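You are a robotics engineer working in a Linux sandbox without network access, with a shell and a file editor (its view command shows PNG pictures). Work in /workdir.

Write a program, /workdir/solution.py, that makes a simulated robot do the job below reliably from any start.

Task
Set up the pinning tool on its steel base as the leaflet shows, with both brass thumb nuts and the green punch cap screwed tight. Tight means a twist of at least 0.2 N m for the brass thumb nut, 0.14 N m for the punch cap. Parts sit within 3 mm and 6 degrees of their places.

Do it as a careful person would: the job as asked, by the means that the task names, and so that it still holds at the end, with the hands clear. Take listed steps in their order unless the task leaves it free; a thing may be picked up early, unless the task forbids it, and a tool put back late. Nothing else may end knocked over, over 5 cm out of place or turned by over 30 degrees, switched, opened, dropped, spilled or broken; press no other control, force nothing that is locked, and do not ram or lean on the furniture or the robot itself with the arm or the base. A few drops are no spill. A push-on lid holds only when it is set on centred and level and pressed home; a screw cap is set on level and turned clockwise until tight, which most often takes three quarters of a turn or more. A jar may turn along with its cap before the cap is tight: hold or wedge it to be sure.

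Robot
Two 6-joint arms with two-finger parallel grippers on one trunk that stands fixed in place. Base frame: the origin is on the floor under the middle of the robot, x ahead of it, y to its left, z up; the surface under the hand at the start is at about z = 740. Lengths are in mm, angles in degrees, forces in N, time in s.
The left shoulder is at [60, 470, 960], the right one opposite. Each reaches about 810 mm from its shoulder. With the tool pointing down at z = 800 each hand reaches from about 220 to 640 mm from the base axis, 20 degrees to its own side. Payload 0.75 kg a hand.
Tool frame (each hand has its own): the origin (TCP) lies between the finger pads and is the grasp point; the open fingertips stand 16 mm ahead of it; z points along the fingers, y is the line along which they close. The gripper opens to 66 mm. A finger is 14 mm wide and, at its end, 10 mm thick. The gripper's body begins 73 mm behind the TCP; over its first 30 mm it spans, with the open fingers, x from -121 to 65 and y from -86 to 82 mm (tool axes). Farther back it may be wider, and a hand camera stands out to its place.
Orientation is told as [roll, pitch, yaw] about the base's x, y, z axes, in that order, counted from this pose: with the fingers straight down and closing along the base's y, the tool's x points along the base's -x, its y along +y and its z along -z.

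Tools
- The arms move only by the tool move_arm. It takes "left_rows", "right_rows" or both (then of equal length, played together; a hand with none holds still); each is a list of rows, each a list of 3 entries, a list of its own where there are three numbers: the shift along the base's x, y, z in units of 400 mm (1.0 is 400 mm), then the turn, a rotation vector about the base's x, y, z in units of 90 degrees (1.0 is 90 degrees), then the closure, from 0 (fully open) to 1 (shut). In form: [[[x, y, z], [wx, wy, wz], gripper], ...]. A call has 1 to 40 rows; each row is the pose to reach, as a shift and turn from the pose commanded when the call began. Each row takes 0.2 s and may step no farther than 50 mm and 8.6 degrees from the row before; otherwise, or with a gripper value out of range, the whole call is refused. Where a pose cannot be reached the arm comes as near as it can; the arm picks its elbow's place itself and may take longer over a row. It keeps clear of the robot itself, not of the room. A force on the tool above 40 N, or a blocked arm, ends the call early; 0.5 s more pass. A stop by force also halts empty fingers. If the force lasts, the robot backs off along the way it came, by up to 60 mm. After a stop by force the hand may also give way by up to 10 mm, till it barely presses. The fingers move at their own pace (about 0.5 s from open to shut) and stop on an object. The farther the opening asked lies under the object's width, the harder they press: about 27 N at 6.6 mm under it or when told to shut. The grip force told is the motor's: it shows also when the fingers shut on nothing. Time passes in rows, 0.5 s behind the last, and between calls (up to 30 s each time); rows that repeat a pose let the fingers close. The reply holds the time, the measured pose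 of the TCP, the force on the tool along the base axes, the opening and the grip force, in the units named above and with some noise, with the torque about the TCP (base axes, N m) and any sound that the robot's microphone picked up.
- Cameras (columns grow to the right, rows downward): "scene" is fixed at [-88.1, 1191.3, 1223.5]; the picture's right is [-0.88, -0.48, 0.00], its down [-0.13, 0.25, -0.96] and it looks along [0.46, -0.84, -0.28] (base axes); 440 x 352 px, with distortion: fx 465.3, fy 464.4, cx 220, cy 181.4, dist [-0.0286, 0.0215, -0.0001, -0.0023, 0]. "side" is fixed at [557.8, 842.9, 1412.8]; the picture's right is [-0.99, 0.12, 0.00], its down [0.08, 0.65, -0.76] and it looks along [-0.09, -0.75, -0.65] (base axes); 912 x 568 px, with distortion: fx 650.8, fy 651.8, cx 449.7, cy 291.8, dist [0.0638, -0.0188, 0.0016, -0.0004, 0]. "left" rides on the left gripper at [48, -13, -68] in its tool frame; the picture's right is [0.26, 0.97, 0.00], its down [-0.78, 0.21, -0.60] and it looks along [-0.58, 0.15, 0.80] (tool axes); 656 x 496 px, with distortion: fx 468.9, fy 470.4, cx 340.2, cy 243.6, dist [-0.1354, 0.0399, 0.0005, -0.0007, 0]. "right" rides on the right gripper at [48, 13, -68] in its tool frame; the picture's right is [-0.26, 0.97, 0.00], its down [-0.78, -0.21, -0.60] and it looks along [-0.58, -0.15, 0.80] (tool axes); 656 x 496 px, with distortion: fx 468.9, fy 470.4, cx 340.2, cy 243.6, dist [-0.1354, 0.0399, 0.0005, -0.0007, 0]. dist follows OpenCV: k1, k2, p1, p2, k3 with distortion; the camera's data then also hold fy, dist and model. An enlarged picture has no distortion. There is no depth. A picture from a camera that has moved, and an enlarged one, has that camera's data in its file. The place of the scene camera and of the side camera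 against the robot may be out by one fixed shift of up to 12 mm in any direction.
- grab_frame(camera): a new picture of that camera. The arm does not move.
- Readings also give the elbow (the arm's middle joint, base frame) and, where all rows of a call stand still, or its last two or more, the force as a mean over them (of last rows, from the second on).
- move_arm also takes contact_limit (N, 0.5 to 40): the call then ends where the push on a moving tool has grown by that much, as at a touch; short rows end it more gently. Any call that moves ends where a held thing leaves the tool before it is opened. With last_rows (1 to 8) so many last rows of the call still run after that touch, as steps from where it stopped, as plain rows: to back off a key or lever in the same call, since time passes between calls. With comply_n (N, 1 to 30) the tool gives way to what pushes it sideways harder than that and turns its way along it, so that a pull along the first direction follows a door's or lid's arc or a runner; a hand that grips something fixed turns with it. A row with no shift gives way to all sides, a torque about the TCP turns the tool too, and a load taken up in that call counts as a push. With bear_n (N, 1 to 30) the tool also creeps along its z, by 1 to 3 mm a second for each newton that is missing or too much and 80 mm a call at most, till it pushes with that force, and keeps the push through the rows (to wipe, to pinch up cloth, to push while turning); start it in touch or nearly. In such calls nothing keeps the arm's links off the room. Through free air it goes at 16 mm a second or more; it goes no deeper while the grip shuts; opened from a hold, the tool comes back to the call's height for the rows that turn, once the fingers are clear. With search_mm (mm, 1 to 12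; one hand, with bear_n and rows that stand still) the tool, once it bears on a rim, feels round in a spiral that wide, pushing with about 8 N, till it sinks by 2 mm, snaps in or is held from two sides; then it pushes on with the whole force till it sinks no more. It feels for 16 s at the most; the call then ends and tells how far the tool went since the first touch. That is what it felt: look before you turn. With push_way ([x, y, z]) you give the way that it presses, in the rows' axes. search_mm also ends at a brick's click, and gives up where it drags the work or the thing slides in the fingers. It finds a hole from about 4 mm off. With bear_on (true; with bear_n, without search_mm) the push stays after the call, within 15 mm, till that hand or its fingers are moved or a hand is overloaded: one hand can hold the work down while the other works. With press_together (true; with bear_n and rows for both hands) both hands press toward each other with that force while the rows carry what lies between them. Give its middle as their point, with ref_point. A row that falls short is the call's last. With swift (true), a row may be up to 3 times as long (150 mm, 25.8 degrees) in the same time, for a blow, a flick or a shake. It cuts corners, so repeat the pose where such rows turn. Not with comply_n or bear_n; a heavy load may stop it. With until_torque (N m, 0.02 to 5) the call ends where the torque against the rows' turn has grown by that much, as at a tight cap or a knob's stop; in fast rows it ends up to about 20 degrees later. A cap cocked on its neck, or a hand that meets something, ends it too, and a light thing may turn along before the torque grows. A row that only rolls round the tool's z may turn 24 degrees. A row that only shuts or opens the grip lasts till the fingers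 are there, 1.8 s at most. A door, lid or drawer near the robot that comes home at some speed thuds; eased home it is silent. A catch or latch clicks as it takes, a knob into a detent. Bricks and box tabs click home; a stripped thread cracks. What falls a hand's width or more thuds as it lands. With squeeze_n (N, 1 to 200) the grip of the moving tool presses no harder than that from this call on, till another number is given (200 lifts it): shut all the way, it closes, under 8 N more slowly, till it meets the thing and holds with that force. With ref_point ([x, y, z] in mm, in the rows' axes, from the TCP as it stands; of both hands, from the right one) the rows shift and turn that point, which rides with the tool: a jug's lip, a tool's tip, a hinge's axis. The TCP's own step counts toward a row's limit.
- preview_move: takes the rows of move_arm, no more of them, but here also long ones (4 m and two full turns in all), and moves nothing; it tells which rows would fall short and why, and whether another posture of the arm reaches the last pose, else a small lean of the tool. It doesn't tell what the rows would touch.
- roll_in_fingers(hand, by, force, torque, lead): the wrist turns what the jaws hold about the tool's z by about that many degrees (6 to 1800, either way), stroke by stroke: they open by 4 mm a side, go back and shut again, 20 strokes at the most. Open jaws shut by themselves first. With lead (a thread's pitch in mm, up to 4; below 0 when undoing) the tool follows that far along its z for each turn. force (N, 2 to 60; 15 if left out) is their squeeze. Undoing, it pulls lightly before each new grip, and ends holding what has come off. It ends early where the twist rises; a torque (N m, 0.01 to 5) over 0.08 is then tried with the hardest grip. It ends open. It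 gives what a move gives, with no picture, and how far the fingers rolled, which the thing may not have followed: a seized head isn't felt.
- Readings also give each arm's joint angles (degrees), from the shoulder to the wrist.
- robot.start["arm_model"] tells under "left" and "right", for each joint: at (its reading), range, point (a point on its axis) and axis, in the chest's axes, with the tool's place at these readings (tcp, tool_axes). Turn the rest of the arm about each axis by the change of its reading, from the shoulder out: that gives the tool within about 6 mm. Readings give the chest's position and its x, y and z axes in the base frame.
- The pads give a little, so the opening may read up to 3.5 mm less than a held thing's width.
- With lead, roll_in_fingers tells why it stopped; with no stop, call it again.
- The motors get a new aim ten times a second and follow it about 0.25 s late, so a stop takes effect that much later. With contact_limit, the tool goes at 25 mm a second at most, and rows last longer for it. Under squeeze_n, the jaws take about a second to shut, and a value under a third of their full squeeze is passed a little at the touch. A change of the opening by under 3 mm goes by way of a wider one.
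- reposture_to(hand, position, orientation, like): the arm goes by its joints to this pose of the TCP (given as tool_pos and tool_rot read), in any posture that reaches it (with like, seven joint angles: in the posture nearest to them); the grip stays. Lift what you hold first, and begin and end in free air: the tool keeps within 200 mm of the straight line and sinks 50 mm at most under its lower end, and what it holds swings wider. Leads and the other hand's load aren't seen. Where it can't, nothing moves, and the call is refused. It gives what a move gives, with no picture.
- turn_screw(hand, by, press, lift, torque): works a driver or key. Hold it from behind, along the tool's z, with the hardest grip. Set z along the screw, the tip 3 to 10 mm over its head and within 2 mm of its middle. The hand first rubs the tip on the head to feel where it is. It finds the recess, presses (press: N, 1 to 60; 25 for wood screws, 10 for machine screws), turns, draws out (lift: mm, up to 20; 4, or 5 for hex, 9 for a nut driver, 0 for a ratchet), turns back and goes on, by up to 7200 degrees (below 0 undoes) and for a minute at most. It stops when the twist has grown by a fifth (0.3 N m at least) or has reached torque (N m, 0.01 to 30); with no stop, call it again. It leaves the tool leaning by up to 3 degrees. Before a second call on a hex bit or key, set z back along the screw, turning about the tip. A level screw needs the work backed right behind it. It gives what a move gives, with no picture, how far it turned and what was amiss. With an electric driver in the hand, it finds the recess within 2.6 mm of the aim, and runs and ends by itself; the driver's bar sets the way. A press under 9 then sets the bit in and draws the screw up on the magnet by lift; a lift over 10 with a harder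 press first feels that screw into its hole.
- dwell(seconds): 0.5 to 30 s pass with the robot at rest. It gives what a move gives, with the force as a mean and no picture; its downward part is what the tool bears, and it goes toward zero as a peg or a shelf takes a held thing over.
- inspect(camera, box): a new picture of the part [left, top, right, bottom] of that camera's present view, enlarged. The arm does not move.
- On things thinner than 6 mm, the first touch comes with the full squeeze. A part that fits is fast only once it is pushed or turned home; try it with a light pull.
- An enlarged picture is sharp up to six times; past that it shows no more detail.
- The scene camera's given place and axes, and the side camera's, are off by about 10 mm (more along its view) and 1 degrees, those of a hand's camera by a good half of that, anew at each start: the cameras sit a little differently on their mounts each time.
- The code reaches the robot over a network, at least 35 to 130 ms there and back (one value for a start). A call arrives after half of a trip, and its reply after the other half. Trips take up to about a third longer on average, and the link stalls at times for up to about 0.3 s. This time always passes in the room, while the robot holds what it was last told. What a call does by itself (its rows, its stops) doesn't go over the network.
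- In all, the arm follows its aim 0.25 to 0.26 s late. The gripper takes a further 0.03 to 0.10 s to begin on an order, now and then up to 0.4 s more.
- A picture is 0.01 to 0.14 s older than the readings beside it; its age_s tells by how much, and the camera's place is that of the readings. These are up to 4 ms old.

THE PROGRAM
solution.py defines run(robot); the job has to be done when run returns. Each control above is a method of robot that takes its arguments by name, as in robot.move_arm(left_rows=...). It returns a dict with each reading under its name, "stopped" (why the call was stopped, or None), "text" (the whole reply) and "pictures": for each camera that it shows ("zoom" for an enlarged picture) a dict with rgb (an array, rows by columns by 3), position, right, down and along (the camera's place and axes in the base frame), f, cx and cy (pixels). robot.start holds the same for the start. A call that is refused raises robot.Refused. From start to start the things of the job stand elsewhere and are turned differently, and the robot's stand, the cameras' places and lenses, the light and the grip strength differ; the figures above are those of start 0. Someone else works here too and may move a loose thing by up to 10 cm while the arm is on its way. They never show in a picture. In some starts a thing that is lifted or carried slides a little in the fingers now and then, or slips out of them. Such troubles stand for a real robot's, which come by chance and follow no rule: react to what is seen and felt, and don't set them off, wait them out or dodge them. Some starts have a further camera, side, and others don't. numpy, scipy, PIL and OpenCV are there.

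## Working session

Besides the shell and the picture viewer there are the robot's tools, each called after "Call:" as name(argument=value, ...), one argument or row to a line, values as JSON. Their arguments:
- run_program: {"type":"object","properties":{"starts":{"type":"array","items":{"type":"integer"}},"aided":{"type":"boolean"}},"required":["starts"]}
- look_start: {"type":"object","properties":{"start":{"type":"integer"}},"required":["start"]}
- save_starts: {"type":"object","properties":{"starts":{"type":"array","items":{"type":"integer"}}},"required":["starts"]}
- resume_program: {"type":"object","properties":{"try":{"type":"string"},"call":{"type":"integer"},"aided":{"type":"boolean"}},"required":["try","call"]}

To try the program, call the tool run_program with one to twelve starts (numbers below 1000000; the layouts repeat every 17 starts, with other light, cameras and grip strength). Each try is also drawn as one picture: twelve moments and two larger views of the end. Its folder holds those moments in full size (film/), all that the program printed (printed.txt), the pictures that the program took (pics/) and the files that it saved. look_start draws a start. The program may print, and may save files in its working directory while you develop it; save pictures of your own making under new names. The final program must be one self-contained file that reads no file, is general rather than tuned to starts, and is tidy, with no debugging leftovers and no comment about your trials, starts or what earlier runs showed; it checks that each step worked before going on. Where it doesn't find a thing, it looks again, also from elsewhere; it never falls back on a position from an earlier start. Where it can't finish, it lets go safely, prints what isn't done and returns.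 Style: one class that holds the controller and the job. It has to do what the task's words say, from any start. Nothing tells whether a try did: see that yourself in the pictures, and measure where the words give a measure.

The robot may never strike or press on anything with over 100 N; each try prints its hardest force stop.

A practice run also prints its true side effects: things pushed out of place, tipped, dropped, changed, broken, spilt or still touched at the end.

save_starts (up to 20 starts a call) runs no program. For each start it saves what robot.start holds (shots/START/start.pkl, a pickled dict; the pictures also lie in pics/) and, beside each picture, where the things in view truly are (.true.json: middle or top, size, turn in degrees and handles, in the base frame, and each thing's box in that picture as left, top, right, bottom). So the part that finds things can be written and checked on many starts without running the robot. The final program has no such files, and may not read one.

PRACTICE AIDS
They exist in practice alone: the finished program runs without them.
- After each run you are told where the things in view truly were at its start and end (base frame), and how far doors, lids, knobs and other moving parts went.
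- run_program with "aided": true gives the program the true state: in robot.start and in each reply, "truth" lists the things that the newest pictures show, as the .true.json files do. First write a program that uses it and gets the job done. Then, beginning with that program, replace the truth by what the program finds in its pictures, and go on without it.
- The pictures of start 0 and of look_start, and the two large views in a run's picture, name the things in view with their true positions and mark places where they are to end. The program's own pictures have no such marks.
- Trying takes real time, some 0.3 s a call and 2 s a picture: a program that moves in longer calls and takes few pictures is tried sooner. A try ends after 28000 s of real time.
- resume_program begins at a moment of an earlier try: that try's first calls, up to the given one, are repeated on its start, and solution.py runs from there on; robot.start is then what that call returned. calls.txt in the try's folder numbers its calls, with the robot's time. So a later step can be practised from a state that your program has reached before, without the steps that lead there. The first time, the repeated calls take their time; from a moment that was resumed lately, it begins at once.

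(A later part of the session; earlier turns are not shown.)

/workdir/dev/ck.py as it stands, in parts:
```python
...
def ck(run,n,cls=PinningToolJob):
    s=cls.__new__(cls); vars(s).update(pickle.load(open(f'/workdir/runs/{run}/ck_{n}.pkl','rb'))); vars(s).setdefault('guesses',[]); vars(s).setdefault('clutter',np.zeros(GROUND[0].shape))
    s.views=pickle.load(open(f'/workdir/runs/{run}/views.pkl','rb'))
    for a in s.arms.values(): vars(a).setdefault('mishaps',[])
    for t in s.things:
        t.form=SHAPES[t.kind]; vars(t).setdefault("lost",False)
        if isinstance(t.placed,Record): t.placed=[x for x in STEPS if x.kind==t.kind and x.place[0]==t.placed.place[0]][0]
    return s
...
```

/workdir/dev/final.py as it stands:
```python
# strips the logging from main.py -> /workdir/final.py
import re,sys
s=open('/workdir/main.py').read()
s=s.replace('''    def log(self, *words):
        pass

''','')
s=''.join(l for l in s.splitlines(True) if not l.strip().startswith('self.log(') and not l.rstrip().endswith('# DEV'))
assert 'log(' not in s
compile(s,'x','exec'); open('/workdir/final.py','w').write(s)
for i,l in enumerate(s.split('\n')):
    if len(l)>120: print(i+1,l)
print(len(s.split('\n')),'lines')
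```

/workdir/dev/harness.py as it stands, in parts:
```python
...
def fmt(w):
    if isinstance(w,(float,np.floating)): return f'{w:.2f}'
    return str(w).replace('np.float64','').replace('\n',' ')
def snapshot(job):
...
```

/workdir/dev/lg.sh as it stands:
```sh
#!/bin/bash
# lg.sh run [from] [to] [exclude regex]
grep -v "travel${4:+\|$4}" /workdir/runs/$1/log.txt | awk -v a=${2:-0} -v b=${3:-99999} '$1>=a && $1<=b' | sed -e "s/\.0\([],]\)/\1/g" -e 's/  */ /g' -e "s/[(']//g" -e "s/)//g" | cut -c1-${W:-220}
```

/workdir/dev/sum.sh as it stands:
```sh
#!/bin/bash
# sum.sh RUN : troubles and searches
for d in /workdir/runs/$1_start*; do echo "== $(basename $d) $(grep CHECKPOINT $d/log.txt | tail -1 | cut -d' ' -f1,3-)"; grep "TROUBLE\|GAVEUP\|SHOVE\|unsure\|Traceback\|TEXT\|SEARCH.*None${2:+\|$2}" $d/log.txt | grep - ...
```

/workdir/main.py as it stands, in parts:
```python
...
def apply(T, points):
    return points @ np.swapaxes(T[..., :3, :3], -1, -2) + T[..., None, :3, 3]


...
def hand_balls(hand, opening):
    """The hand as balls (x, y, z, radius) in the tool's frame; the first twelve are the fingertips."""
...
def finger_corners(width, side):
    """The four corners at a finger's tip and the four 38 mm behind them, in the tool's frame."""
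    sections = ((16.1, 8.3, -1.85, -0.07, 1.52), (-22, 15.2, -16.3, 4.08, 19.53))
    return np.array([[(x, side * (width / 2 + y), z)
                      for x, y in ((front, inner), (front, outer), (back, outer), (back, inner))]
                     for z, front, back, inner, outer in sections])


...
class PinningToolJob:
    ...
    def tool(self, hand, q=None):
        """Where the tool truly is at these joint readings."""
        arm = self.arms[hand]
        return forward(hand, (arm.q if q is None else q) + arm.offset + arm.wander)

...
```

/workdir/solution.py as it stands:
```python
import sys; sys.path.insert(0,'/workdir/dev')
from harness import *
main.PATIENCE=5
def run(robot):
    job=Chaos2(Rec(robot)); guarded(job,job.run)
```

Call:
run_program(
  starts=[82,83,84,85,86,87,88,89,90,91,92,93],
  aided=true,
)

```text
start 82: the program ran to its end; ended at 1469 s after 847 calls; force stops 0; side effects: none; picture: runs/030_start82/film.png
truly, at the start (base frame, mm): tool base middle [433.0, -40.0, 768.0], turned -100.0 degrees; nest block middle [584.0, -3.0, 746.0], turned -8.0 degrees; anvil bush middle [493.0, 101.0, 752.0], turned 145.0 degrees; strap clamp middle [335.0, -191.0, 744.0], turned -93.0 degrees; guide pillar middle [576.0, 268.0, 788.0], turned -90.0 degrees; die spring middle [430.0, 287.0, 760.0], turned 144.0 degrees; strap clamp middle [408.0, -228.0, 744.0], turned 109.0 degrees; guide pillar middle [576.0, 152.0, 788.0], turned -90.0 degrees; die spring middle [358.0, 97.0, 760.0], turned 21.0 degrees; top bar middle [583.0, -295.0, 752.0], turned 103.0 degrees; punch middle [378.0, 183.0, 746.0], turned 97.0 degrees; brass thumb nut middle [542.0, 71.0, 747.0], turned 9.0 degrees; brass thumb nut middle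 [596.0, -86.0, 747.0], turned -79.0 degrees; punch cap middle [477.0, 182.0, 757.0], turned 127.0 degrees; white plug middle [462.0, -409.0, 746.0], turned -180.0 degrees; red plug middle [425.0, -433.0, 746.0], turned 0.0 degrees
truly, at the end (base frame, mm): tool base middle [433.0, -40.0, 768.0], turned -100.0 degrees; nest block middle [430.0, -40.0, 766.0], turned -100.0 degrees; anvil bush middle [447.0, -43.0, 772.0], turned -78.0 degrees; strap clamp middle [402.0, -92.0, 776.0], turned -99.0 degrees; guide pillar middle [443.0, -111.0, 788.0], turned -133.0 degrees; die spring middle [467.0, 24.0, 780.0], turned -76.0 degrees; strap clamp middle [421.0, 18.0, 776.0], turned -100.0 degrees; guide pillar middle [467.0, 23.0, 788.0], turned -134.0 degrees; die spring middle [444.0, -110.0, 780.0], turned 163.0 degrees; top bar middle [455.0, -44.0, 812.0], turned -100.0 degrees; punch middle [448.0, -42.0, 812.0], turned -20.0 degrees; brass thumb nut middle [421.0, 18.0, 796.0], turned -75.0 degrees; brass thumb nut middle [402.0, -92.0, 796.0], turned -60.0 degrees; punch cap middle [447.0, -42.0, 837.0], turned 70.0 degrees; jack board middle [285.0, 635.0, 748.0], turned -98.0 degrees; yellow plug middle [355.0, -409.0, 746.0], turned 0.0 degrees
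truly, parts that move: brown mailer right inner wall turns from 90 (shut) to 0 (open) degrees: 0 at the start, 0 to 0 on the way, 0 at the end

start 83: the program ran to its end; ended at 1418 s after 722 calls; force stops 0; side effects: none; picture: runs/030_start83/film.png
truly, at the start (base frame, mm): tool base middle [327.0, 57.0, 768.0], turned 88.0 degrees; nest block middle [343.0, -189.0, 746.0], turned -148.0 degrees; anvil bush middle [619.0, 322.0, 752.0], turned -135.0 degrees; strap clamp middle [500.0, -2.0, 744.0], turned 157.0 degrees; guide pillar middle [526.0, 268.0, 788.0], turned -90.0 degrees; die spring middle [370.0, 308.0, 760.0], turned -127.0 degrees; strap clamp middle [489.0, -99.0, 744.0], turned -152.0 degrees; guide pillar middle [526.0, 152.0, 788.0], turned -90.0 degrees; die spring middle [586.0, 238.0, 760.0], turned 96.0 degrees; top bar middle [549.0, -293.0, 752.0], turned -2.0 degrees; punch middle [555.0, 68.0, 746.0], turned 96.0 degrees; brass thumb nut middle [446.0, 63.0, 747.0], turned -145.0 degrees; brass thumb nut middle [391.0, 198.0, 747.0], turned -100.0 degrees; punch cap middle [444.0, 219.0, 757.0], turned 11.0 degrees; yellow plug middle [305.0, -409.0, 746.0], turned 0.0 degrees; blue plug middle [340.0, -421.0, 746.0], turned 0.0 degrees
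truly, at the end (base frame, mm): tool base middle [327.0, 57.0, 768.0], turned 88.0 degrees; nest block middle [330.0, 57.0, 766.0], turned 87.0 degrees; anvil bush middle [313.0, 58.0, 772.0], turned -90.0 degrees; strap clamp middle [351.0, 112.0, 776.0], turned 88.0 degrees; guide pillar middle [303.0, -9.0, 788.0], turned -94.0 degrees; die spring middle [303.0, -9.0, 780.0], turned -55.0 degrees; strap clamp middle [347.0, 0.0, 776.0], turned -92.0 degrees; guide pillar middle [309.0, 127.0, 788.0], turned -110.0 degrees; die spring middle [308.0, 126.0, 780.0], turned 165.0 degrees; top bar middle [307.0, 59.0, 812.0], turned 88.0 degrees; punch middle [315.0, 58.0, 812.0], turned -52.0 degrees; brass thumb nut middle [346.0, 0.0, 796.0], turned 138.0 degrees; brass thumb nut middle [351.0, 112.0, 796.0], turned -73.0 degrees; punch cap middle [315.0, 58.0, 837.0], turned -36.0 degrees; jack board middle [235.0, 635.0, 748.0], turned -98.0 degrees; blue plug middle [340.0, -421.0, 746.0], turned 0.0 degrees
truly, parts that move: brown mailer right back ear turns from 90 (shut) to 0 (open) degrees: 0 at the start, 0 to 0 on the way, 0 at the end; brown mailer right lid wing turns from 90 (shut) to 0 (open) degrees: 0 at the start, 0 to 0 on the way, 0 at the end; brown mailer right inner wall turns from 90 (shut) to 0 (open) degrees: 0 at the start, 0 to 0 on the way, 0 at the end

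start 84: the program ran to its end; ended at 1404 s after 718 calls; force stops 0; side effects: none; picture: runs/030_start84/film.png
truly, at the start (base frame, mm): tool base middle [379.0, 28.0, 768.0], turned -83.0 degrees; nest block middle [329.0, -197.0, 746.0], turned 84.0 degrees; anvil bush middle [526.0, 444.0, 752.0], turned 58.0 degrees; strap clamp middle [476.0, 161.0, 744.0], turned -110.0 degrees; guide pillar middle [526.0, 368.0, 788.0], turned -90.0 degrees; die spring middle [389.0, 175.0, 760.0], turned -35.0 degrees; strap clamp middle [397.0, -127.0, 744.0], turned -119.0 degrees; guide pillar middle [526.0, 252.0, 788.0], turned -90.0 degrees; die spring middle [547.0, 116.0, 760.0], turned 18.0 degrees; top bar middle [280.0, 37.0, 752.0], turned 95.0 degrees; punch middle [557.0, 179.0, 746.0], turned -16.0 degrees; brass thumb nut middle [441.0, 397.0, 747.0], turned -49.0 degrees; brass thumb nut middle [491.0, 47.0, 747.0], turned 20.0 degrees; punch cap middle [324.0, 320.0, 757.0], turned 142.0 degrees; yellow plug middle [305.0, -309.0, 746.0], turned 0.0 degrees; blue plug middle [340.0, -321.0, 746.0], turned 0.0 degrees
truly, at the end (base frame, mm): tool base middle [379.0, 28.0, 768.0], turned -83.0 degrees; nest block middle [376.0, 28.0, 766.0], turned -83.0 degrees; anvil bush middle [393.0, 29.0, 772.0], turned -40.0 degrees; strap clamp middle [351.0, 81.0, 776.0], turned -83.0 degrees; guide pillar middle [394.0, 98.0, 788.0], turned 41.0 degrees; die spring middle [393.0, 98.0, 780.0], turned 77.0 degrees; strap clamp middle [364.0, -31.0, 776.0], turned -83.0 degrees; guide pillar middle [410.0, -37.0, 788.0], turned 114.0 degrees; die spring middle [410.0, -37.0, 780.0], turned 7.0 degrees; top bar middle [403.0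, 31.0, 812.0], turned -83.0 degrees; punch middle [395.0, 29.0, 812.0], turned -52.0 degrees; brass thumb nut middle [350.0, 81.0, 796.0], turned -145.0 degrees; brass thumb nut middle [364.0, -30.0, 796.0], turned -36.0 degrees; punch cap middle [395.0, 30.0, 837.0], turned 118.0 degrees; jack board middle [235.0, 735.0, 748.0], turned -98.0 degrees; red plug middle [375.0, -333.0, 746.0], turned 0.0 degrees

start 85: the program ran to its end; ended at 1842 s after 949 calls; force stops 0; side effects: none; picture: runs/030_start85/film.png
truly, at the start (base frame, mm): tool base middle [476.0, 100.0, 768.0], turned -90.0 degrees; nest block middle [460.0, -108.0, 746.0], turned -151.0 degrees; anvil bush middle [400.0, 46.0, 752.0], turned 151.0 degrees; strap clamp middle [554.0, -101.0, 744.0], turned 108.0 degrees; guide pillar middle [626.0, 368.0, 788.0], turned -90.0 degrees; die spring middle [725.0, 444.0, 760.0], turned 57.0 degrees; strap clamp middle [393.0, -20.0, 744.0], turned -4.0 degrees; guide pillar middle [626.0, 252.0, 788.0], turned -90.0 degrees; die spring middle [449.0, 222.0, 760.0], turned 41.0 degrees; top bar middle [628.0, -72.0, 752.0], turned -92.0 degrees; punch middle [608.0, 67.0, 746.0], turned 46.0 degrees; brass thumb nut middle [718.0, 356.0, 747.0], turned -101.0 degrees; brass thumb nut middle [398.0, 235.0, 747.0], turned 66.0 degrees; punch cap middle [456.0, 315.0, 757.0], turned 75.0 degrees; yellow plug middle [405.0, -309.0, 746.0], turned 0.0 degrees; blue plug middle [440.0, -321.0, 746.0], turned 0.0 degrees
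truly, at the end (base frame, mm): tool base middle [476.0, 100.0, 768.0], turned -90.0 degrees; nest block middle [473.0, 100.0, 766.0], turned -90.0 degrees; anvil bush middle [490.0, 100.0, 772.0], turned -70.0 degrees; strap clamp middle [454.0, 45.0, 776.0], turned 90.0 degrees; guide pillar middle [498.0, 169.0, 788.0], turned -22.0 degrees; die spring middle [498.0, 33.0, 780.0], turned -160.0 degrees; strap clamp middle [453.0, 156.0, 776.0], turned -90.0 degrees; guide pillar middle [498.0, 33.0, 788.0], turned -74.0 degrees; die spring middle [497.0, 169.0, 780.0], turned -20.0 degrees; top bar middle [497.0, 101.0, 812.0], turned -90.0 degrees; punch middle [489.0, 101.0, 812.0], turned 128.0 degrees; brass thumb nut middle [454.0, 44.0, 796.0], turned -162.0 degrees; brass thumb nut middle [454.0, 156.0, 796.0], turned 72.0 degrees; punch cap middle [489.0, 102.0, 837.0], turned 16.0 degrees; yellow plug middle [405.0, -309.0, 746.0], turned 0.0 degrees; blue plug middle [440.0, -321.0, 746.0], turned 0.0 degrees

start 86: the program ran to its end; ended at 1478 s after 755 calls; force stops 0; side effects: tool cap on the floor; picture: runs/030_start86/film.png
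truly, at the start (base frame, mm): tool base middle [455.0, 145.0, 768.0], turned -62.0 degrees; nest block middle [423.0, -67.0, 746.0], turned 103.0 degrees; anvil bush middle [615.0, 342.0, 752.0], turned -175.0 degrees; strap clamp middle [317.0, 182.0, 744.0], turned 86.0 degrees; guide pillar middle [576.0, 418.0, 788.0], turned -90.0 degrees; die spring middle [590.0, 233.0, 760.0], turned -83.0 degrees; strap clamp middle [450.0, -186.0, 744.0], turned -51.0 degrees; guide pillar middle [576.0, 302.0, 788.0], turned -90.0 degrees; die spring middle [479.0, 421.0, 760.0], turned -175.0 degrees; top bar middle [568.0, -119.0, 752.0], turned -90.0 degrees; punch middle [466.0, 296.0, 746.0], turned -58.0 degrees; brass thumb nut middle [386.0, 368.0, 747.0], turned -149.0 degrees; brass thumb nut middle [496.0, -24.0, 747.0], turned -168.0 degrees; punch cap middle [320.0, 386.0, 757.0], turned -96.0 degrees; yellow plug middle [355.0, -259.0, 746.0], turned 0.0 degrees; blue plug middle [390.0, -271.0, 746.0], turned 0.0 degrees
truly, at the end (base frame, mm): tool base middle [455.0, 145.0, 768.0], turned -63.0 degrees; nest block middle [453.0, 143.0, 766.0], turned -63.0 degrees; anvil bush middle [468.0, 151.0, 772.0], turned -88.0 degrees; strap clamp middle [410.0, 185.0, 776.0], turned 117.0 degrees; guide pillar middle [507.0, 95.0, 788.0], turned -139.0 degrees; die spring middle [506.0, 95.0, 780.0], turned 2.0 degrees; strap clamp middle [462.0, 85.0, 776.0], turned -62.0 degrees; guide pillar middle [444.0, 216.0, 788.0], turned 145.0 degrees; die spring middle [444.0, 216.0, 780.0], turned -28.0 degrees; top bar middle [476.0, 156.0, 812.0], turned -63.0 degrees; punch middle [469.0, 152.0, 812.0], turned -21.0 degrees; brass thumb nut middle [410.0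, 185.0, 796.0], turned 163.0 degrees; brass thumb nut middle [461.0, 85.0, 796.0], turned -156.0 degrees; punch cap middle [195.0, 748.0, 16.0], turned 123.0 degrees; jack board middle [285.0, 785.0, 748.0], turned -98.0 degrees; blue plug middle [390.0, -271.0, 746.0], turned 0.0 degrees
GAVEUP the cap is not found

start 87: the program ran to its end; ended at 1492 s after 746 calls; force stops 0; side effects: none; picture: runs/030_start87/film.png
truly, at the start (base frame, mm): tool base middle [426.0, 0.0, 768.0], turned -90.0 degrees; nest block middle [355.0, -210.0, 746.0], turned 99.0 degrees; anvil bush middle [342.0, -13.0, 752.0], turned -1.0 degrees; strap clamp middle [371.0, -322.0, 744.0], turned 94.0 degrees; guide pillar middle [576.0, 268.0, 788.0], turned -90.0 degrees; die spring middle [349.0, 269.0, 760.0], turned 87.0 degrees; strap clamp middle [486.0, -341.0, 744.0], turned 81.0 degrees; guide pillar middle [576.0, 152.0, 788.0], turned -90.0 degrees; die spring middle [506.0, 201.0, 760.0], turned 165.0 degrees; top bar middle [495.0, -199.0, 752.0], turned 94.0 degrees; punch middle [329.0, 88.0, 746.0], turned -71.0 degrees; brass thumb nut middle [596.0, 49.0, 747.0], turned -119.0 degrees; brass thumb nut middle [397.0, 264.0, 747.0], turned 164.0 degrees; punch cap middle [522.0, -43.0, 757.0], turned 44.0 degrees; yellow plug middle [355.0, -409.0, 746.0], turned 0.0 degrees; blue plug middle [390.0, -421.0, 746.0], turned 0.0 degrees
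truly, at the end (base frame, mm): tool base middle [426.0, 0.0, 768.0], turned -90.0 degrees; nest block middle [423.0, 1.0, 766.0], turned -89.0 degrees; anvil bush middle [440.0, 1.0, 772.0], turned -43.0 degrees; strap clamp middle [404.0, -56.0, 776.0], turned -91.0 degrees; guide pillar middle [449.0, 69.0, 788.0], turned 140.0 degrees; die spring middle [448.0, 69.0, 780.0], turned 62.0 degrees; strap clamp middle [404.0, 56.0, 776.0], turned -91.0 degrees; guide pillar middle [448.0, -67.0, 788.0], turned -1.0 degrees; die spring middle [448.0, -67.0, 780.0], turned 69.0 degrees; top bar middle [449.0, 2.0, 812.0], turned -90.0 degrees; punch middle [441.0, 2.0, 812.0], turned 134.0 degrees; brass thumb nut middle [404.0, -56.0, 796.0], turned -162.0 degrees; brass thumb nut middle [404.0, 56.0, 796.0], turned -155.0 degrees; punch cap middle [441.0, 2.0, 837.0], turned 59.0 degrees; jack board middle [285.0, 635.0, 748.0], turned -98.0 degrees; yellow plug middle [355.0, -409.0, 746.0], turned 0.0 degrees
truly, parts that move: brown mailer right inner wall turns from 90 (shut) to 0 (open) degrees: 0 at the start, 0 to 0 on the way, 0 at the end

start 88: the program ran to its end; ended at 1788 s after 879 calls; force stops 0; side effects: none; picture: runs/030_start88/film.png
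truly, at the start (base frame, mm): tool base middle [412.0, 84.0, 768.0], turned 176.0 degrees; nest block middle [313.0, -189.0, 746.0], turned 111.0 degrees; anvil bush middle [438.0, 431.0, 752.0], turned -71.0 degrees; strap clamp middle [282.0, -7.0, 744.0], turned -93.0 degrees; guide pillar middle [476.0, 368.0, 788.0], turned -90.0 degrees; die spring middle [411.0, 279.0, 760.0], turned -170.0 degrees; strap clamp middle [434.0, -81.0, 744.0], turned -135.0 degrees; guide pillar middle [476.0, 252.0, 788.0], turned -90.0 degrees; die spring middle [276.0, 128.0, 760.0], turned -156.0 degrees; top bar middle [467.0, -193.0, 752.0], turned 16.0 degrees; punch middle [319.0, 357.0, 746.0], turned -1.0 degrees; brass thumb nut middle [282.0, 267.0, 747.0], turned -79.0 degrees; brass thumb nut middle [339.0, 208.0, 747.0], turned -178.0 degrees; punch cap middle [631.0, 400.0, 757.0], turned 64.0 degrees; white plug middle [362.0, -309.0, 746.0], turned -180.0 degrees; yellow plug middle [255.0, -309.0, 746.0], turned 0.0 degrees
truly, at the end (base frame, mm): tool base middle [412.0, 84.0, 768.0], turned 176.0 degrees; nest block middle [412.0, 87.0, 766.0], turned 176.0 degrees; anvil bush middle [411.0, 70.0, 772.0], turned 61.0 degrees; strap clamp middle [469.0, 102.0, 776.0], turned -4.0 degrees; guide pillar middle [479.0, 57.0, 788.0], turned 168.0 degrees; die spring middle [478.0, 56.0, 780.0], turned 111.0 degrees; strap clamp middle [357.0, 109.0, 776.0], turned -4.0 degrees; guide pillar middle [343.0, 66.0, 788.0], turned 162.0 degrees; die spring middle [343.0, 66.0, 780.0], turned 63.0 degrees; top bar middle [412.0, 60.0, 812.0], turned 176.0 degrees; punch middle [412.0, 68.0, 812.0], turned -143.0 degrees; brass thumb nut middle [469.0, 102.0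, 796.0], turned -22.0 degrees; brass thumb nut middle [357.0, 110.0, 796.0], turned -137.0 degrees; punch cap middle [412.0, 68.0, 837.0], turned -46.0 degrees; red plug middle [325.0, -333.0, 746.0], turned 0.0 degrees; blue plug middle [290.0, -321.0, 746.0], turned 0.0 degrees

start 89: the program ran to its end; ended at 1575 s after 786 calls; force stops 0; side effects: none; picture: runs/030_start89/film.png
truly, at the start (base frame, mm): tool base middle [361.0, 10.0, 768.0], turned 170.0 degrees; nest block middle [333.0, -172.0, 746.0], turned -60.0 degrees; anvil bush middle [346.0, 326.0, 752.0], turned -137.0 degrees; strap clamp middle [611.0, -182.0, 744.0], turned -71.0 degrees; guide pillar middle [526.0, 368.0, 788.0], turned -90.0 degrees; die spring middle [562.0, 258.0, 760.0], turned 161.0 degrees; strap clamp middle [508.0, -118.0, 744.0], turned -12.0 degrees; guide pillar middle [526.0, 252.0, 788.0], turned -90.0 degrees; die spring middle [411.0, 427.0, 760.0], turned -89.0 degrees; top bar middle [515.0, 59.0, 752.0], turned -74.0 degrees; punch middle [397.0, 175.0, 746.0], turned 29.0 degrees; brass thumb nut middle [508.0, 177.0, 747.0], turned 0.0 degrees; brass thumb nut middle [293.0, 196.0, 747.0], turned 36.0 degrees; punch cap middle [713.0, 358.0, 757.0], turned -77.0 degrees; yellow plug middle [305.0, -309.0, 746.0], turned 0.0 degrees; blue plug middle [340.0, -321.0, 746.0], turned 0.0 degrees
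truly, at the end (base frame, mm): tool base middle [361.0, 10.0, 768.0], turned 170.0 degrees; nest block middle [362.0, 13.0, 766.0], turned 170.0 degrees; anvil bush middle [358.0, -4.0, 772.0], turned -82.0 degrees; strap clamp middle [309.0, 41.0, 776.0], turned -10.0 degrees; guide pillar middle [425.0, -23.0, 788.0], turned -110.0 degrees; die spring middle [291.0, 0.0, 780.0], turned -18.0 degrees; strap clamp middle [421.0, 21.0, 776.0], turned -9.0 degrees; guide pillar middle [291.0, 1.0, 788.0], turned -158.0 degrees; die spring middle [424.0, -24.0, 780.0], turned -112.0 degrees; top bar middle [358.0, -11.0, 812.0], turned 170.0 degrees; punch middle [359.0, -3.0, 812.0], turned 18.0 degrees; brass thumb nut middle [310.0, 42.0, 796.0], turned -85.0 degrees; brass thumb nut middle [420.0, 22.0, 796.0], turned -5.0 degrees; punch cap middle [359.0, -3.0, 837.0], turned -147.0 degrees; jack board middle [235.0, 735.0, 748.0], turned -98.0 degrees; red plug middle [375.0, -333.0, 746.0], turned 0.0 degrees

start 90: the program ran to its end; ended at 1553 s after 753 calls; force stops 0; side effects: tool nut0 on the floor; picture: runs/030_start90/film.png
truly, at the start (base frame, mm): tool base middle [427.0, 36.0, 768.0], turned -101.0 degrees; nest block middle [565.0, 26.0, 746.0], turned -144.0 degrees; anvil bush middle [483.0, 354.0, 752.0], turned 57.0 degrees; strap clamp middle [473.0, -106.0, 744.0], turned -38.0 degrees; guide pillar middle [576.0, 418.0, 788.0], turned -90.0 degrees; die spring middle [509.0, 239.0, 760.0], turned 73.0 degrees; strap clamp middle [330.0, 145.0, 744.0], turned 95.0 degrees; guide pillar middle [576.0, 302.0, 788.0], turned -90.0 degrees; die spring middle [443.0, 496.0, 760.0], turned 116.0 degrees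; top bar middle [621.0, -167.0, 752.0], turned -158.0 degrees; punch middle [376.0, 212.0, 746.0], turned 160.0 degrees; brass thumb nut middle [330.0, 300.0, 747.0], turned 120.0 degrees; brass thumb nut middle [433.0, 236.0, 747.0], turned -5.0 degrees; punch cap middle [388.0, 355.0, 757.0], turned -176.0 degrees; yellow plug middle [355.0, -259.0, 746.0], turned 0.0 degrees; blue plug middle [390.0, -271.0, 746.0], turned 0.0 degrees
truly, at the end (base frame, mm): tool base middle [427.0, 36.0, 768.0], turned -101.0 degrees; nest block middle [424.0, 36.0, 766.0], turned -101.0 degrees; anvil bush middle [440.0, 33.0, 772.0], turned -12.0 degrees; strap clamp middle [395.0, -15.0, 776.0], turned -102.0 degrees; guide pillar middle [436.0, -35.0, 788.0], turned 45.0 degrees; die spring middle [462.0, 99.0, 780.0], turned 170.0 degrees; strap clamp middle [415.0, 95.0, 776.0], turned 79.0 degrees; guide pillar middle [462.0, 99.0, 788.0], turned -38.0 degrees; die spring middle [436.0, -35.0, 780.0], turned 27.0 degrees; top bar middle [449.0, 32.0, 812.0], turned -101.0 degrees; punch middle [442.0, 34.0, 812.0], turned 127.0 degrees; brass thumb nut middle [-43.0, 311.0, 14.0], turned 6.0 degrees; brass thumb nut middle [416.0, 95.0, 796.0], turned 58.0 degrees; punch cap middle [442.0, 34.0, 837.0], turned 154.0 degrees; jack board middle [285.0, 785.0, 748.0], turned -98.0 degrees; blue plug middle [390.0, -271.0, 746.0], turned 0.0 degrees
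GAVEUP the nut is not found

start 91: the program ran to its end; ended at 1319 s after 674 calls; force stops 0; side effects: none; picture: runs/030_start91/film.png
truly, at the start (base frame, mm): tool base middle [383.0, 181.0, 768.0], turned -92.0 degrees; nest block middle [415.0, 9.0, 746.0], turned 71.0 degrees; anvil bush middle [266.0, 223.0, 752.0], turned 118.0 degrees; strap clamp middle [526.0, -175.0, 744.0], turned -92.0 degrees; guide pillar middle [526.0, 418.0, 788.0], turned -90.0 degrees; die spring middle [344.0, 333.0, 760.0], turned -2.0 degrees; strap clamp middle [338.0, 36.0, 744.0], turned 92.0 degrees; guide pillar middle [526.0, 302.0, 788.0], turned -90.0 degrees; die spring middle [536.0, 486.0, 760.0], turned -131.0 degrees; top bar middle [515.0, -4.0, 752.0], turned 102.0 degrees; punch middle [314.0, 412.0, 746.0], turned 145.0 degrees; brass thumb nut middle [427.0, 463.0, 747.0], turned 132.0 degrees; brass thumb nut middle [399.0, 342.0, 747.0], turned 145.0 degrees; punch cap middle [460.0, 347.0, 757.0], turned 21.0 degrees; yellow plug middle [305.0, -259.0, 746.0], turned 0.0 degrees; blue plug middle [340.0, -271.0, 746.0], turned 0.0 degrees
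truly, at the end (base frame, mm): tool base middle [383.0, 181.0, 768.0], turned -92.0 degrees; nest block middle [379.0, 181.0, 766.0], turned -92.0 degrees; anvil bush middle [396.0, 180.0, 772.0], turned 71.0 degrees; strap clamp middle [359.0, 126.0, 776.0], turned -93.0 degrees; guide pillar middle [407.0, 247.0, 788.0], turned -167.0 degrees; die spring middle [402.0, 112.0, 780.0], turned -140.0 degrees; strap clamp middle [363.0, 238.0, 776.0], turned -92.0 degrees; guide pillar middle [402.0, 112.0, 788.0], turned -148.0 degrees; die spring middle [408.0, 248.0, 780.0], turned 103.0 degrees; top bar middle [405.0, 179.0, 812.0], turned -92.0 degrees; punch middle [397.0, 179.0, 812.0], turned -43.0 degrees; brass thumb nut middle [363.0, 238.0, 796.0], turned -153.0 degrees; brass thumb nut middle [359.0, 126.0, 796.0], turned -157.0 degrees; punch cap middle [397.0, 179.0, 837.0], turned 165.0 degrees; red plug middle [375.0, -283.0, 746.0], turned 0.0 degrees; blue plug middle [340.0, -271.0, 746.0], turned 0.0 degrees

start 92: the program ran to its end; ended at 1465 s after 770 calls; force stops 0; side effects: none; picture: runs/030_start92/film.png
truly, at the start (base frame, mm): tool base middle [511.0, 83.0, 768.0], turned -92.0 degrees; nest block middle [518.0, -252.0, 746.0], turned -45.0 degrees; anvil bush middle [420.0, 181.0, 752.0], turned 127.0 degrees; strap clamp middle [396.0, -73.0, 744.0], turned -39.0 degrees; guide pillar middle [626.0, 318.0, 788.0], turned -90.0 degrees; die spring middle [540.0, 289.0, 760.0], turned -101.0 degrees; strap clamp middle [421.0, -201.0, 744.0], turned -77.0 degrees; guide pillar middle [626.0, 202.0, 788.0], turned -90.0 degrees; die spring middle [548.0, 217.0, 760.0], turned -143.0 degrees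; top bar middle [551.0, -148.0, 752.0], turned 174.0 degrees; punch middle [768.0, 359.0, 746.0], turned -121.0 degrees; brass thumb nut middle [635.0, -37.0, 747.0], turned 57.0 degrees; brass thumb nut middle [493.0, 218.0, 747.0], turned 177.0 degrees; punch cap middle [610.0, 27.0, 757.0], turned 71.0 degrees; yellow plug middle [405.0, -359.0, 746.0], turned 0.0 degrees; blue plug middle [440.0, -371.0, 746.0], turned 0.0 degrees
truly, at the end (base frame, mm): tool base middle [511.0, 83.0, 768.0], turned -92.0 degrees; nest block middle [508.0, 83.0, 766.0], turned -92.0 degrees; anvil bush middle [525.0, 82.0, 772.0], turned 167.0 degrees; strap clamp middle [491.0, 140.0, 776.0], turned -92.0 degrees; guide pillar middle [535.0, 151.0, 788.0], turned -138.0 degrees; die spring middle [536.0, 151.0, 780.0], turned -179.0 degrees; strap clamp middle [488.0, 28.0, 776.0], turned 88.0 degrees; guide pillar middle [532.0, 15.0, 788.0], turned -118.0 degrees; die spring middle [532.0, 15.0, 780.0], turned -141.0 degrees; top bar middle [533.0, 84.0, 812.0], turned -91.0 degrees; punch middle [525.0, 84.0, 812.0], turned 175.0 degrees; brass thumb nut middle [488.0, 28.0, 796.0], turned 63.0 degrees; brass thumb nut middle [491.0, 140.0, 796.0], turned 159.0 degrees; punch cap middle [525.0, 84.0, 837.0], turned -58.0 degrees; jack board middle [335.0, 685.0, 748.0], turned -98.0 degrees; yellow plug middle [405.0, -359.0, 746.0], turned 0.0 degrees
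truly, parts that move: brown mailer right inner wall turns from 90 (shut) to 0 (open) degrees: 0 at the start, 0 to 0 on the way, 0 at the end

start 93: the program ran to its end; ended at 255 s after 112 calls; force stops 0; side effects: none; picture: runs/030_start93/film.png
truly, at the start (base frame, mm): tool base middle [386.0, 78.0, 768.0], turned -18.0 degrees; nest block middle [339.0, -87.0, 746.0], turned 57.0 degrees; anvil bush middle [379.0, 206.0, 752.0], turned 51.0 degrees; strap clamp middle [526.0, 61.0, 744.0], turned -180.0 degrees; guide pillar middle [526.0, 368.0, 788.0], turned -90.0 degrees; die spring middle [410.0, 345.0, 760.0], turned -32.0 degrees; strap clamp middle [380.0, -189.0, 744.0], turned -124.0 degrees; guide pillar middle [526.0, 252.0, 788.0], turned -90.0 degrees; die spring middle [463.0, 336.0, 760.0], turned 147.0 degrees; top bar middle [496.0, -184.0, 752.0], turned -108.0 degrees; punch middle [337.0, 337.0, 746.0], turned -82.0 degrees; brass thumb nut middle [307.0, 195.0, 747.0], turned -157.0 degrees; brass thumb nut middle [438.0, 226.0, 747.0], turned -74.0 degrees; punch cap middle [378.0, 268.0, 757.0], turned 179.0 degrees; yellow plug middle [305.0, -309.0, 746.0], turned 0.0 degrees; blue plug middle [340.0, -321.0, 746.0], turned 0.0 degrees
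truly, at the end (base frame, mm): tool base middle [386.0, 78.0, 768.0], turned -18.0 degrees; nest block middle [379.0, 21.0, 761.0], turned -18.0 degrees; anvil bush middle [379.0, 206.0, 752.0], turned 51.0 degrees; strap clamp middle [526.0, 61.0, 744.0], turned -180.0 degrees; guide pillar middle [526.0, 368.0, 788.0], turned -90.0 degrees; die spring middle [410.0, 345.0, 760.0], turned -32.0 degrees; strap clamp middle [380.0, -189.0, 744.0], turned -124.0 degrees; guide pillar middle [526.0, 252.0, 788.0], turned -90.0 degrees; die spring middle [463.0, 336.0, 760.0], turned 147.0 degrees; top bar middle [496.0, -184.0, 752.0], turned -108.0 degrees; punch middle [337.0, 337.0, 746.0], turned -82.0 degrees; brass thumb nut middle [307.0, 195.0, 747.0], turned -157.0 degrees; brass thumb nut middle [438.0, 226.0, 747.0], turned -74.0 degrees; punch cap middle [378.0, 268.0, 757.0], turned 179.0 degrees; jack board middle [235.0, 735.0, 748.0], turned -98.0 degrees; red plug middle [375.0, -333.0, 746.0], turned 0.0 degrees
GAVEUP the right hand has met something
Stopped: the right hand has met something. Not done: nest, bush, clamp, clamp, nut, nut, pillar, pillar, spring, spring, bar, punch, cap.
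```

```bash
cd /workdir; cp final.py solution.py; sed -n 30,200p runs/030_start93/log.txt | sed -e 's/np.float64//g' | cut -c1-210
```

```text
35 find punch [345.16 341.64] 0.42 0.49 2
35 find punch [355.46 339.89] 0.69 0.73 2
35 survey [] [array([-0.05, -0.03, -0.  , -0.45,  0.85,  1.64]), array([ 0.2 ,  0.09, -0.27, -0.96,  2.39,  0.13])]
35 TRUTH [('base', [386.0, 78.0, 768.0], -18.0, 0, [740.0, 796.0]), ('nest', [339.0, -87.0, 746.0], 57.0, 0, [740.0, 752.0]), ('bush', [379.0, 206.0, 752.0], 51.0, 0, [740.0, 764.0]), ('clamp', [526.0, 61.0, 74
35 CHECKPOINT survey t 61.90 cpu 35.00 MB 311
35 plan nest left 12.03 False [ -57.73   66.32   39.07  -19.17   66.53 -110.19]
35 travel right [ 300. -540. 1020.] 0 0 53.97
36 travel left [345.97 -69.86 806.49] 0 0 7.89
38 look {'base': (0.96), 'nest': (0.98)}
39 steer 0 1.57
40 look {'nest': (0.97)}
45 steer 4 1.63
46 gripped nest 57.20 58
47 CHAOS nest 0.78
47 travel left [384.61  72.22 814.39] 25 0 0.60
48 stopped fake drop
48 TROUBLE the left arm was stopped: fake drop 
48 TRUTH [('base', [386.0, 78.0, 768.0], -18.0, 0, [740.0, 796.0]), ('nest', [380.0, 20.0, 761.0], -18.0, 32, [740.0, 781.0]), ('bush', [379.0, 206.0, 752.0], 51.0, 0, [740.0, 764.0]), ('clamp', [526.0, 61.0, 7
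48 CHECKPOINT recover t 117.20 cpu 45.21 MB 311
51 travel left [354.62 126.72 905.89] 0 0 18.81
53 look {'base': (0.86), 'clamp 2': (0.81), 'bar': (0.85)}
53 travel left [ 300.  540. 1020.] 0 0 32.13
54 travel right [320.45 -32.57 886.5 ] 0 0 30.70
56 travel right [ 300. -540. 1020.] 0 0 30.14
57 travel left [333.61  71.97 888.6 ] 0 0 24.16
59 guesses [((376.0), (19.0), (762.0), (1.0), (0.51), 2), ((376.0), (20.0), (760.0), (0.9), (0.51), 2)]
59 travel left [ 300.  540. 1020.] 0 0 24.42
60 travel right [354.07  -8.45 850.97] 0 0 19.02
62 travel right [ 300. -540. 1020.] 0 0 18.43
63 travel left [369.09  51.71 852.91] 0 0 9.89
65 confirm nest [375.95  19.41 761.62] 2 [((375.0), (19.0), (761.0), (0.8), True, (0.75), (0.96), 2), ((376.0), (20.0), (761.0), (0.9), True, (0.56), (0.89), 2), ((375.0), (18.0), (762.0), (1.0), True, (0.43), 
65 SEARCH nest (array([375.,  19., 761.]), array([-0.17, -0.5 ,  0.85]))
65 TRUTH [('nest', [380.0, 20.0, 761.0], -18.0, 32, [740.0, 781.0])]
65 CHECKPOINT search t 165.90 cpu 52.10 MB 311
65 plan nest left 9.39 False [-68.06  62.71  49.54  36.67  80.21 -55.54]
65 travel left [346.22  -5.14 812.05] 0 0 6.18
67 look {'rack': (0.68), 'base': (0.83), 'nest': (0.82), 'bar': (0.72)}
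68 steer 0 1.37
69 look {'rack': (0.68), 'base': (0.84), 'nest': (0.8), 'bar': (0.74)}
72 TROUBLE the left hand has met something 
72 TRUTH [('base', [386.0, 78.0, 768.0], -18.0, 0, [740.0, 796.0]), ('nest', [380.0, 20.0, 761.0], -18.0, 32, [740.0, 781.0]), ('bush', [379.0, 206.0, 752.0], 51.0, 0, [740.0, 764.0]), ('clamp', [526.0, 61.0, 7
72 CHECKPOINT recover t 181.20 cpu 55.74 MB 311
73 plan nest left 13.21 False [-67.29  65.28  43.68  33.65  85.09 127.26]
73 travel left [348.11  -5.93 812.4 ] 50 0 0.80
76 look {'base': (0.83), 'nest': (0.87)}
79 steer 2 1.87
80 look {'base': (0.81), 'nest': (0.89)}
84 TROUBLE the left hand has met something 
84 TRUTH [('base', [386.0, 78.0, 768.0], -18.0, 0, [740.0, 796.0]), ('nest', [380.0, 20.0, 761.0], -18.0, 32, [740.0, 781.0]), ('bush', [379.0, 206.0, 752.0], 51.0, 0, [740.0, 764.0]), ('clamp', [526.0, 61.0, 7
84 CHECKPOINT recover t 201.00 cpu 57.82 MB 311
85 plan nest left 13.26 False [-68.12  62.71  49.57  36.8   80.37 -55.67]
85 travel left [346.12  -4.75 812.09] 25 0 0.80
88 look {'rack': (0.76), 'base': (0.87), 'nest': (0.81), 'bar': (0.7)}
93 steer 4 0.91
94 look {'rack': (0.73), 'base': (0.84), 'nest': (0.81), 'bar': (0.73)}
100 TROUBLE the left hand has met something 
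100 TRUTH [('base', [386.0, 78.0, 768.0], -18.0, 0, [740.0, 796.0]), ('nest', [380.0, 20.0, 761.0], -18.0, 32, [740.0, 781.0]), ('bush', [379.0, 206.0, 752.0], 51.0, 0, [740.0, 764.0]), ('clamp', [526.0, 61.0, 
100 CHECKPOINT recover t 224.20 cpu 61.62 MB 311
101 plan nest right 7.73 True [55.27 42.49 89.63 17.19 14.17 60.7 ]
101 travel left [ 300.  540. 1020.] 0 40 0.80
102 travel right [361.72 -10.8  813.39] 0 0 7.86
104 doubt nest 0.49 0.75 [-1.27  0.09 -0.03  0.32  0.37  0.01]
104 look {'base': (0.79), 'nest': (0.75), 'clamp 1': (0.76)}
107 steer 2 0.53
108 look {'base': (0.79), 'nest': (0.8), 'clamp 1': (0.84)}
110 TROUBLE the right hand has met something 
110 TRUTH [('base', [386.0, 78.0, 768.0], -18.0, 0, [740.0, 796.0]), ('nest', [379.0, 21.0, 761.0], -18.0, 33, [740.0, 781.0]), ('bush', [379.0, 206.0, 752.0], 51.0, 0, [740.0, 764.0]), ('clamp', [526.0, 61.0, 
110 CHECKPOINT recover t 248.70 cpu 67.58 MB 311
111 GAVEUP the right hand has met something
111 travel right [ 300. -540. 1020.] 0 0 0.80
112 CHECKPOINT end t 255.20 cpu 67.66 MB 311
```

```bash
cd /workdir/dev; N=12 ./sum.sh 030 "RECOVERFAIL" 2>&1 | cut -c1-200 | grep -v "fake\|heard"
```

```text
== 030_start82 847 end t 1469.00 cpu 353.83 MB 304
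46 TROUBLE the left hand has met something 
618 unsure punch True 0.57 -7.74 2.87
786 TROUBLE the cap does not go in 
== 030_start83 722 end t 1418.20 cpu 390.00 MB 296
65 TROUBLE the nest is not where it was 
== 030_start84 718 end t 1404.30 cpu 299.11 MB 317
== 030_start85 949 end t 1841.50 cpu 457.39 MB 303
106 TROUBLE the right hand has met something 
232 TROUBLE the left hand has met something 
== 030_start86 755 end t 1478.00 cpu 292.79 MB 414
754 SEARCH cap None
754 TROUBLE the cap is not found 
754 TROUBLE the cap is not found 
== 030_start87 746 end t 1492.10 cpu 351.06 MB 313
== 030_start88 879 end t 1788.30 cpu 481.80 MB 359
278 TROUBLE the clamp 2 is not where it was 
749 TROUBLE the punch cannot be brought to its place 
820 unsure punch True 2.57 -7.23 2.01
== 030_start89 786 end t 1574.70 cpu 535.98 MB 358
== 030_start90 753 end t 1553.20 cpu 460.15 MB 445
98 TROUBLE the bush is not where it was 
351 SEARCH nut 2 None
406 TROUBLE the nut is not found 
407 TROUBLE the nut is not found 
408 TROUBLE the nut is not found 
409 TROUBLE the nut is not found 
409 TROUBLE the nut is not found 
409 GAVEUP the nut is not found
== 030_start91 674 end t 1318.70 cpu 277.63 MB 300
== 030_start92 770 end t 1465.20 cpu 329.80 MB 289
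38 TROUBLE the cap is not where it was 
160 TROUBLE the bush is not seen in the fingers 
== 030_start93 112 end t 255.20 cpu 67.66 MB 311
72 TROUBLE the left hand has met something 
84 TROUBLE the left hand has met something 
100 TROUBLE the left hand has met something 
110 TROUBLE the right hand has met something 
111 GAVEUP the right hand has met something
```

```bash
cd /workdir/dev; cat > t1.py <<'E'
from ck import *
for r,n in (('030_start93',72),('030_start93',84),('030_start93',110),('030_start82',46),('030_start85',106),('030_start85',232)):
    job=ck(r,n)
    for h in HANDS:
        T=job.tool(h)
        if T[2,3]<900:
            w=job.arms[h].width
            tips=np.vstack([finger_corners(w,s)[0] for s in(-1,1)])
            B=hand_balls(h,w)
            print(r,n,h,w,'tips over table',(apply(T,tips)[:,2]-job.table).round(1),'held',job.arms[h].held and job.arms[h].held.name, T[:3,3].round())
E
python3 t1.py; for a in "82 35 47" "85 90 107" "85 215 233"; do set -- $a; echo; ./lg.sh 030_start$1 $2 $3 "travel" | cut -c1-220; done
```

```text
030_start93 72 left 65.3 tips over table [ 5.   4.2  7.1  8.  39.8 40.6 43.6 42.7] held None [366.  10. 778.]
030_start93 84 left 65.1 tips over table [43.4 44.2 41.8 40.9  9.1  8.3  5.8  6.7] held None [365.   9. 777.]
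030_start93 110 right 65.9 tips over table [ 6.1  5.2  5.7  6.6 41.4 42.3 42.8 41.9] held None [372.  13. 778.]
030_start82 46 left 66.1 tips over table [11.7 11.7 18.3 18.3 11.2 11.2 17.9 17.9] held None [557.  -3. 769.]
030_start85 106 right 65.7 tips over table [11.6 11.5 17.6 17.6 12.5 12.5 18.5 18.5] held None [ 550. -244.  770.]
030_start85 232 left 51.2 tips over table [19.8 19.9 16.4 16.4 18.4 18.3 14.9 14.9] held None [408. 116. 771.]

35 mount 0.92
35 find bar [ 588.92 -289.45] 0.85 0.97 6
35 find nest [585.26 0.68] 0.80 1.00 6
35 find spring [427.6 288.85] 0.93 0.92 5
35 find spring [358.41 97.8 ] 0.89 0.90 6
35 find cap [476.57 184.27] 0.88 0.99 6
35 find bush [493.68 103.74] 0.84 0.81 6
35 find clamp [ 413.07 -224.98] 0.83 0.89 6
35 find clamp [ 339.59 -189.4 ] 0.81 0.79 6
35 find nut [542.71 74.65] 0.75 0.97 6
35 find nut [598.96 -81.19] 0.75 0.98 6
35 find punch [355.74 180.89] 0.70 0.66 6
35 survey [] [array[ 1.97, -0.29, 0.23, -3.6 , 1.19, -4.11], array[ 0.73, -0.16, 0.14, -0.48, -2.48, -0.16]]
35 TRUTH [base, [433, -40, 768], -100, 0, [740, 796], nest, [584, -3, 746], -8, 0, [740, 752], bush, [493, 101, 752], 145, 0, [740, 764], clamp, [335, -191, 744], -93, 0, [740, 749], pillar, [576, 268, 788], -90, 0, [746
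35 CHECKPOINT survey t 61.70 cpu 32.41 MB 304
35 plan nest left 25.19 False [-52.55 68.41 41.72 41.99 44.35 -61.13]
38 look {nest: 0.77, nut 1: 0.78, nut 2: 0.8}
41 steer 2 0.66
42 look {nest: 0.71, nut 1: 0.66, nut 2: 0.56}
46 TROUBLE the left hand has met something 
46 TRUTH [base, [433, -40, 768], -100, 0, [740, 796], nest, [585, -4, 746], -8, 0, [740, 752], bush, [493, 101, 752], 145, 0, [740, 764], clamp, [335, -191, 744], -93, 0, [740, 749], pillar, [576, 268, 788], -90, 0, [746
46 CHECKPOINT recover t 112.60 cpu 42.31 MB 304
47 plan nest left 31.63 False [-53.03 67.52 45.87 49.77 40.99 -68.54]

90 gripped nest 57.00 58
93 look {nest: 0.82}
94 steer 0 1.81
95 lower 0 10.13 [0.61 0.27] [0.6, -0.1, -0.5]
96 lower 0 5.58 [1.9 0.69] [-2.6, 0.5, -0.5]
97 lower 0 5.32 [3.3 1.26] [-1.8, -1.4, 1.9]
100 plan nest right 20.57 False [ 36.65 55.42 66.7 -38.26 65.59 115.96]
102 look {nest: 0.87}
103 steer 0 1.95
104 look {nest: 0.82}
106 TROUBLE the right hand has met something 
106 TRUTH [base, [476, 100, 768], -90, 0, [740, 796], nest, [570, -275, 746], 120, 0, [740, 752], bush, [400, 46, 752], 151, 0, [740, 764], clamp, [554, -101, 744], 108, 0, [740, 749], pillar, [626, 368, 788], -90, 0, [7
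106 CHECKPOINT recover t 253.30 cpu 80.01 MB 303
107 plan nest right 21.64 False [ 36.73 56.15 65.47 -38.05 66.48 -64.13]

218 look {rack: 0.64, base: 0.81, nest: 0.85, bush: 0.69, clamp 2: 0.8, spring 2: 0.89, bar: 0.84}
222 guesses [417.0, 115.0, 748.0, -0.0, 0.86, 2, 417.0, 115.0, 748.0, 0.0, 0.85, 2, 416.0, 115.0, 750.0, -0.0, 0.77, 2, 416.0, 115.0, 750.0, 0.0, 0.77, 2]
226 confirm clamp 1 [416.97 115.14 748.21] 2 [416.0, 114.0, 748.0, -0.0, True, 0.79, 0.92, 2, 416.0, 114.0, 748.0, -0.0, True, 0.79, 0.92, 2, 416.0, 114.0, 748.0, 0.0, True, 0.79, 0.93, 2]
226 SEARCH clamp 1 array[416., 114., 748.], array[-0.97, 0.24, -0.01]
226 TRUTH [clamp, [554, -101, 744], 108, 0, [740, 749], clamp, [420, 118, 750], -104, 90, [740, 760]]
226 CHECKPOINT search t 529.10 cpu 181.35 MB 303
226 plan clamp 1 left 15.38 True [-50.73 37.61 97.5 26.57 29.86 128.74]
228 look {base: 0.81, nest: 0.86, clamp 1: 0.83}
229 steer 0 0.70
230 look {base: 0.84, nest: 0.92, clamp 1: 0.67}
232 TROUBLE the left hand has met something 
232 TRUTH [base, [476, 100, 768], -90, 0, [740, 796], nest, [473, 100, 766], -90, 0, [760, 772], bush, [490, 100, 772], -70, 0, [760, 784], clamp, [554, -101, 744], 108, 0, [740, 749], pillar, [626, 368, 788], -90, 0, [7
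232 CHECKPOINT recover t 546.30 cpu 185.42 MB 303
233 plan clamp 1 left 19.62 True [-51.24 37.87 96.89 27.84 31.11 128.08]
```

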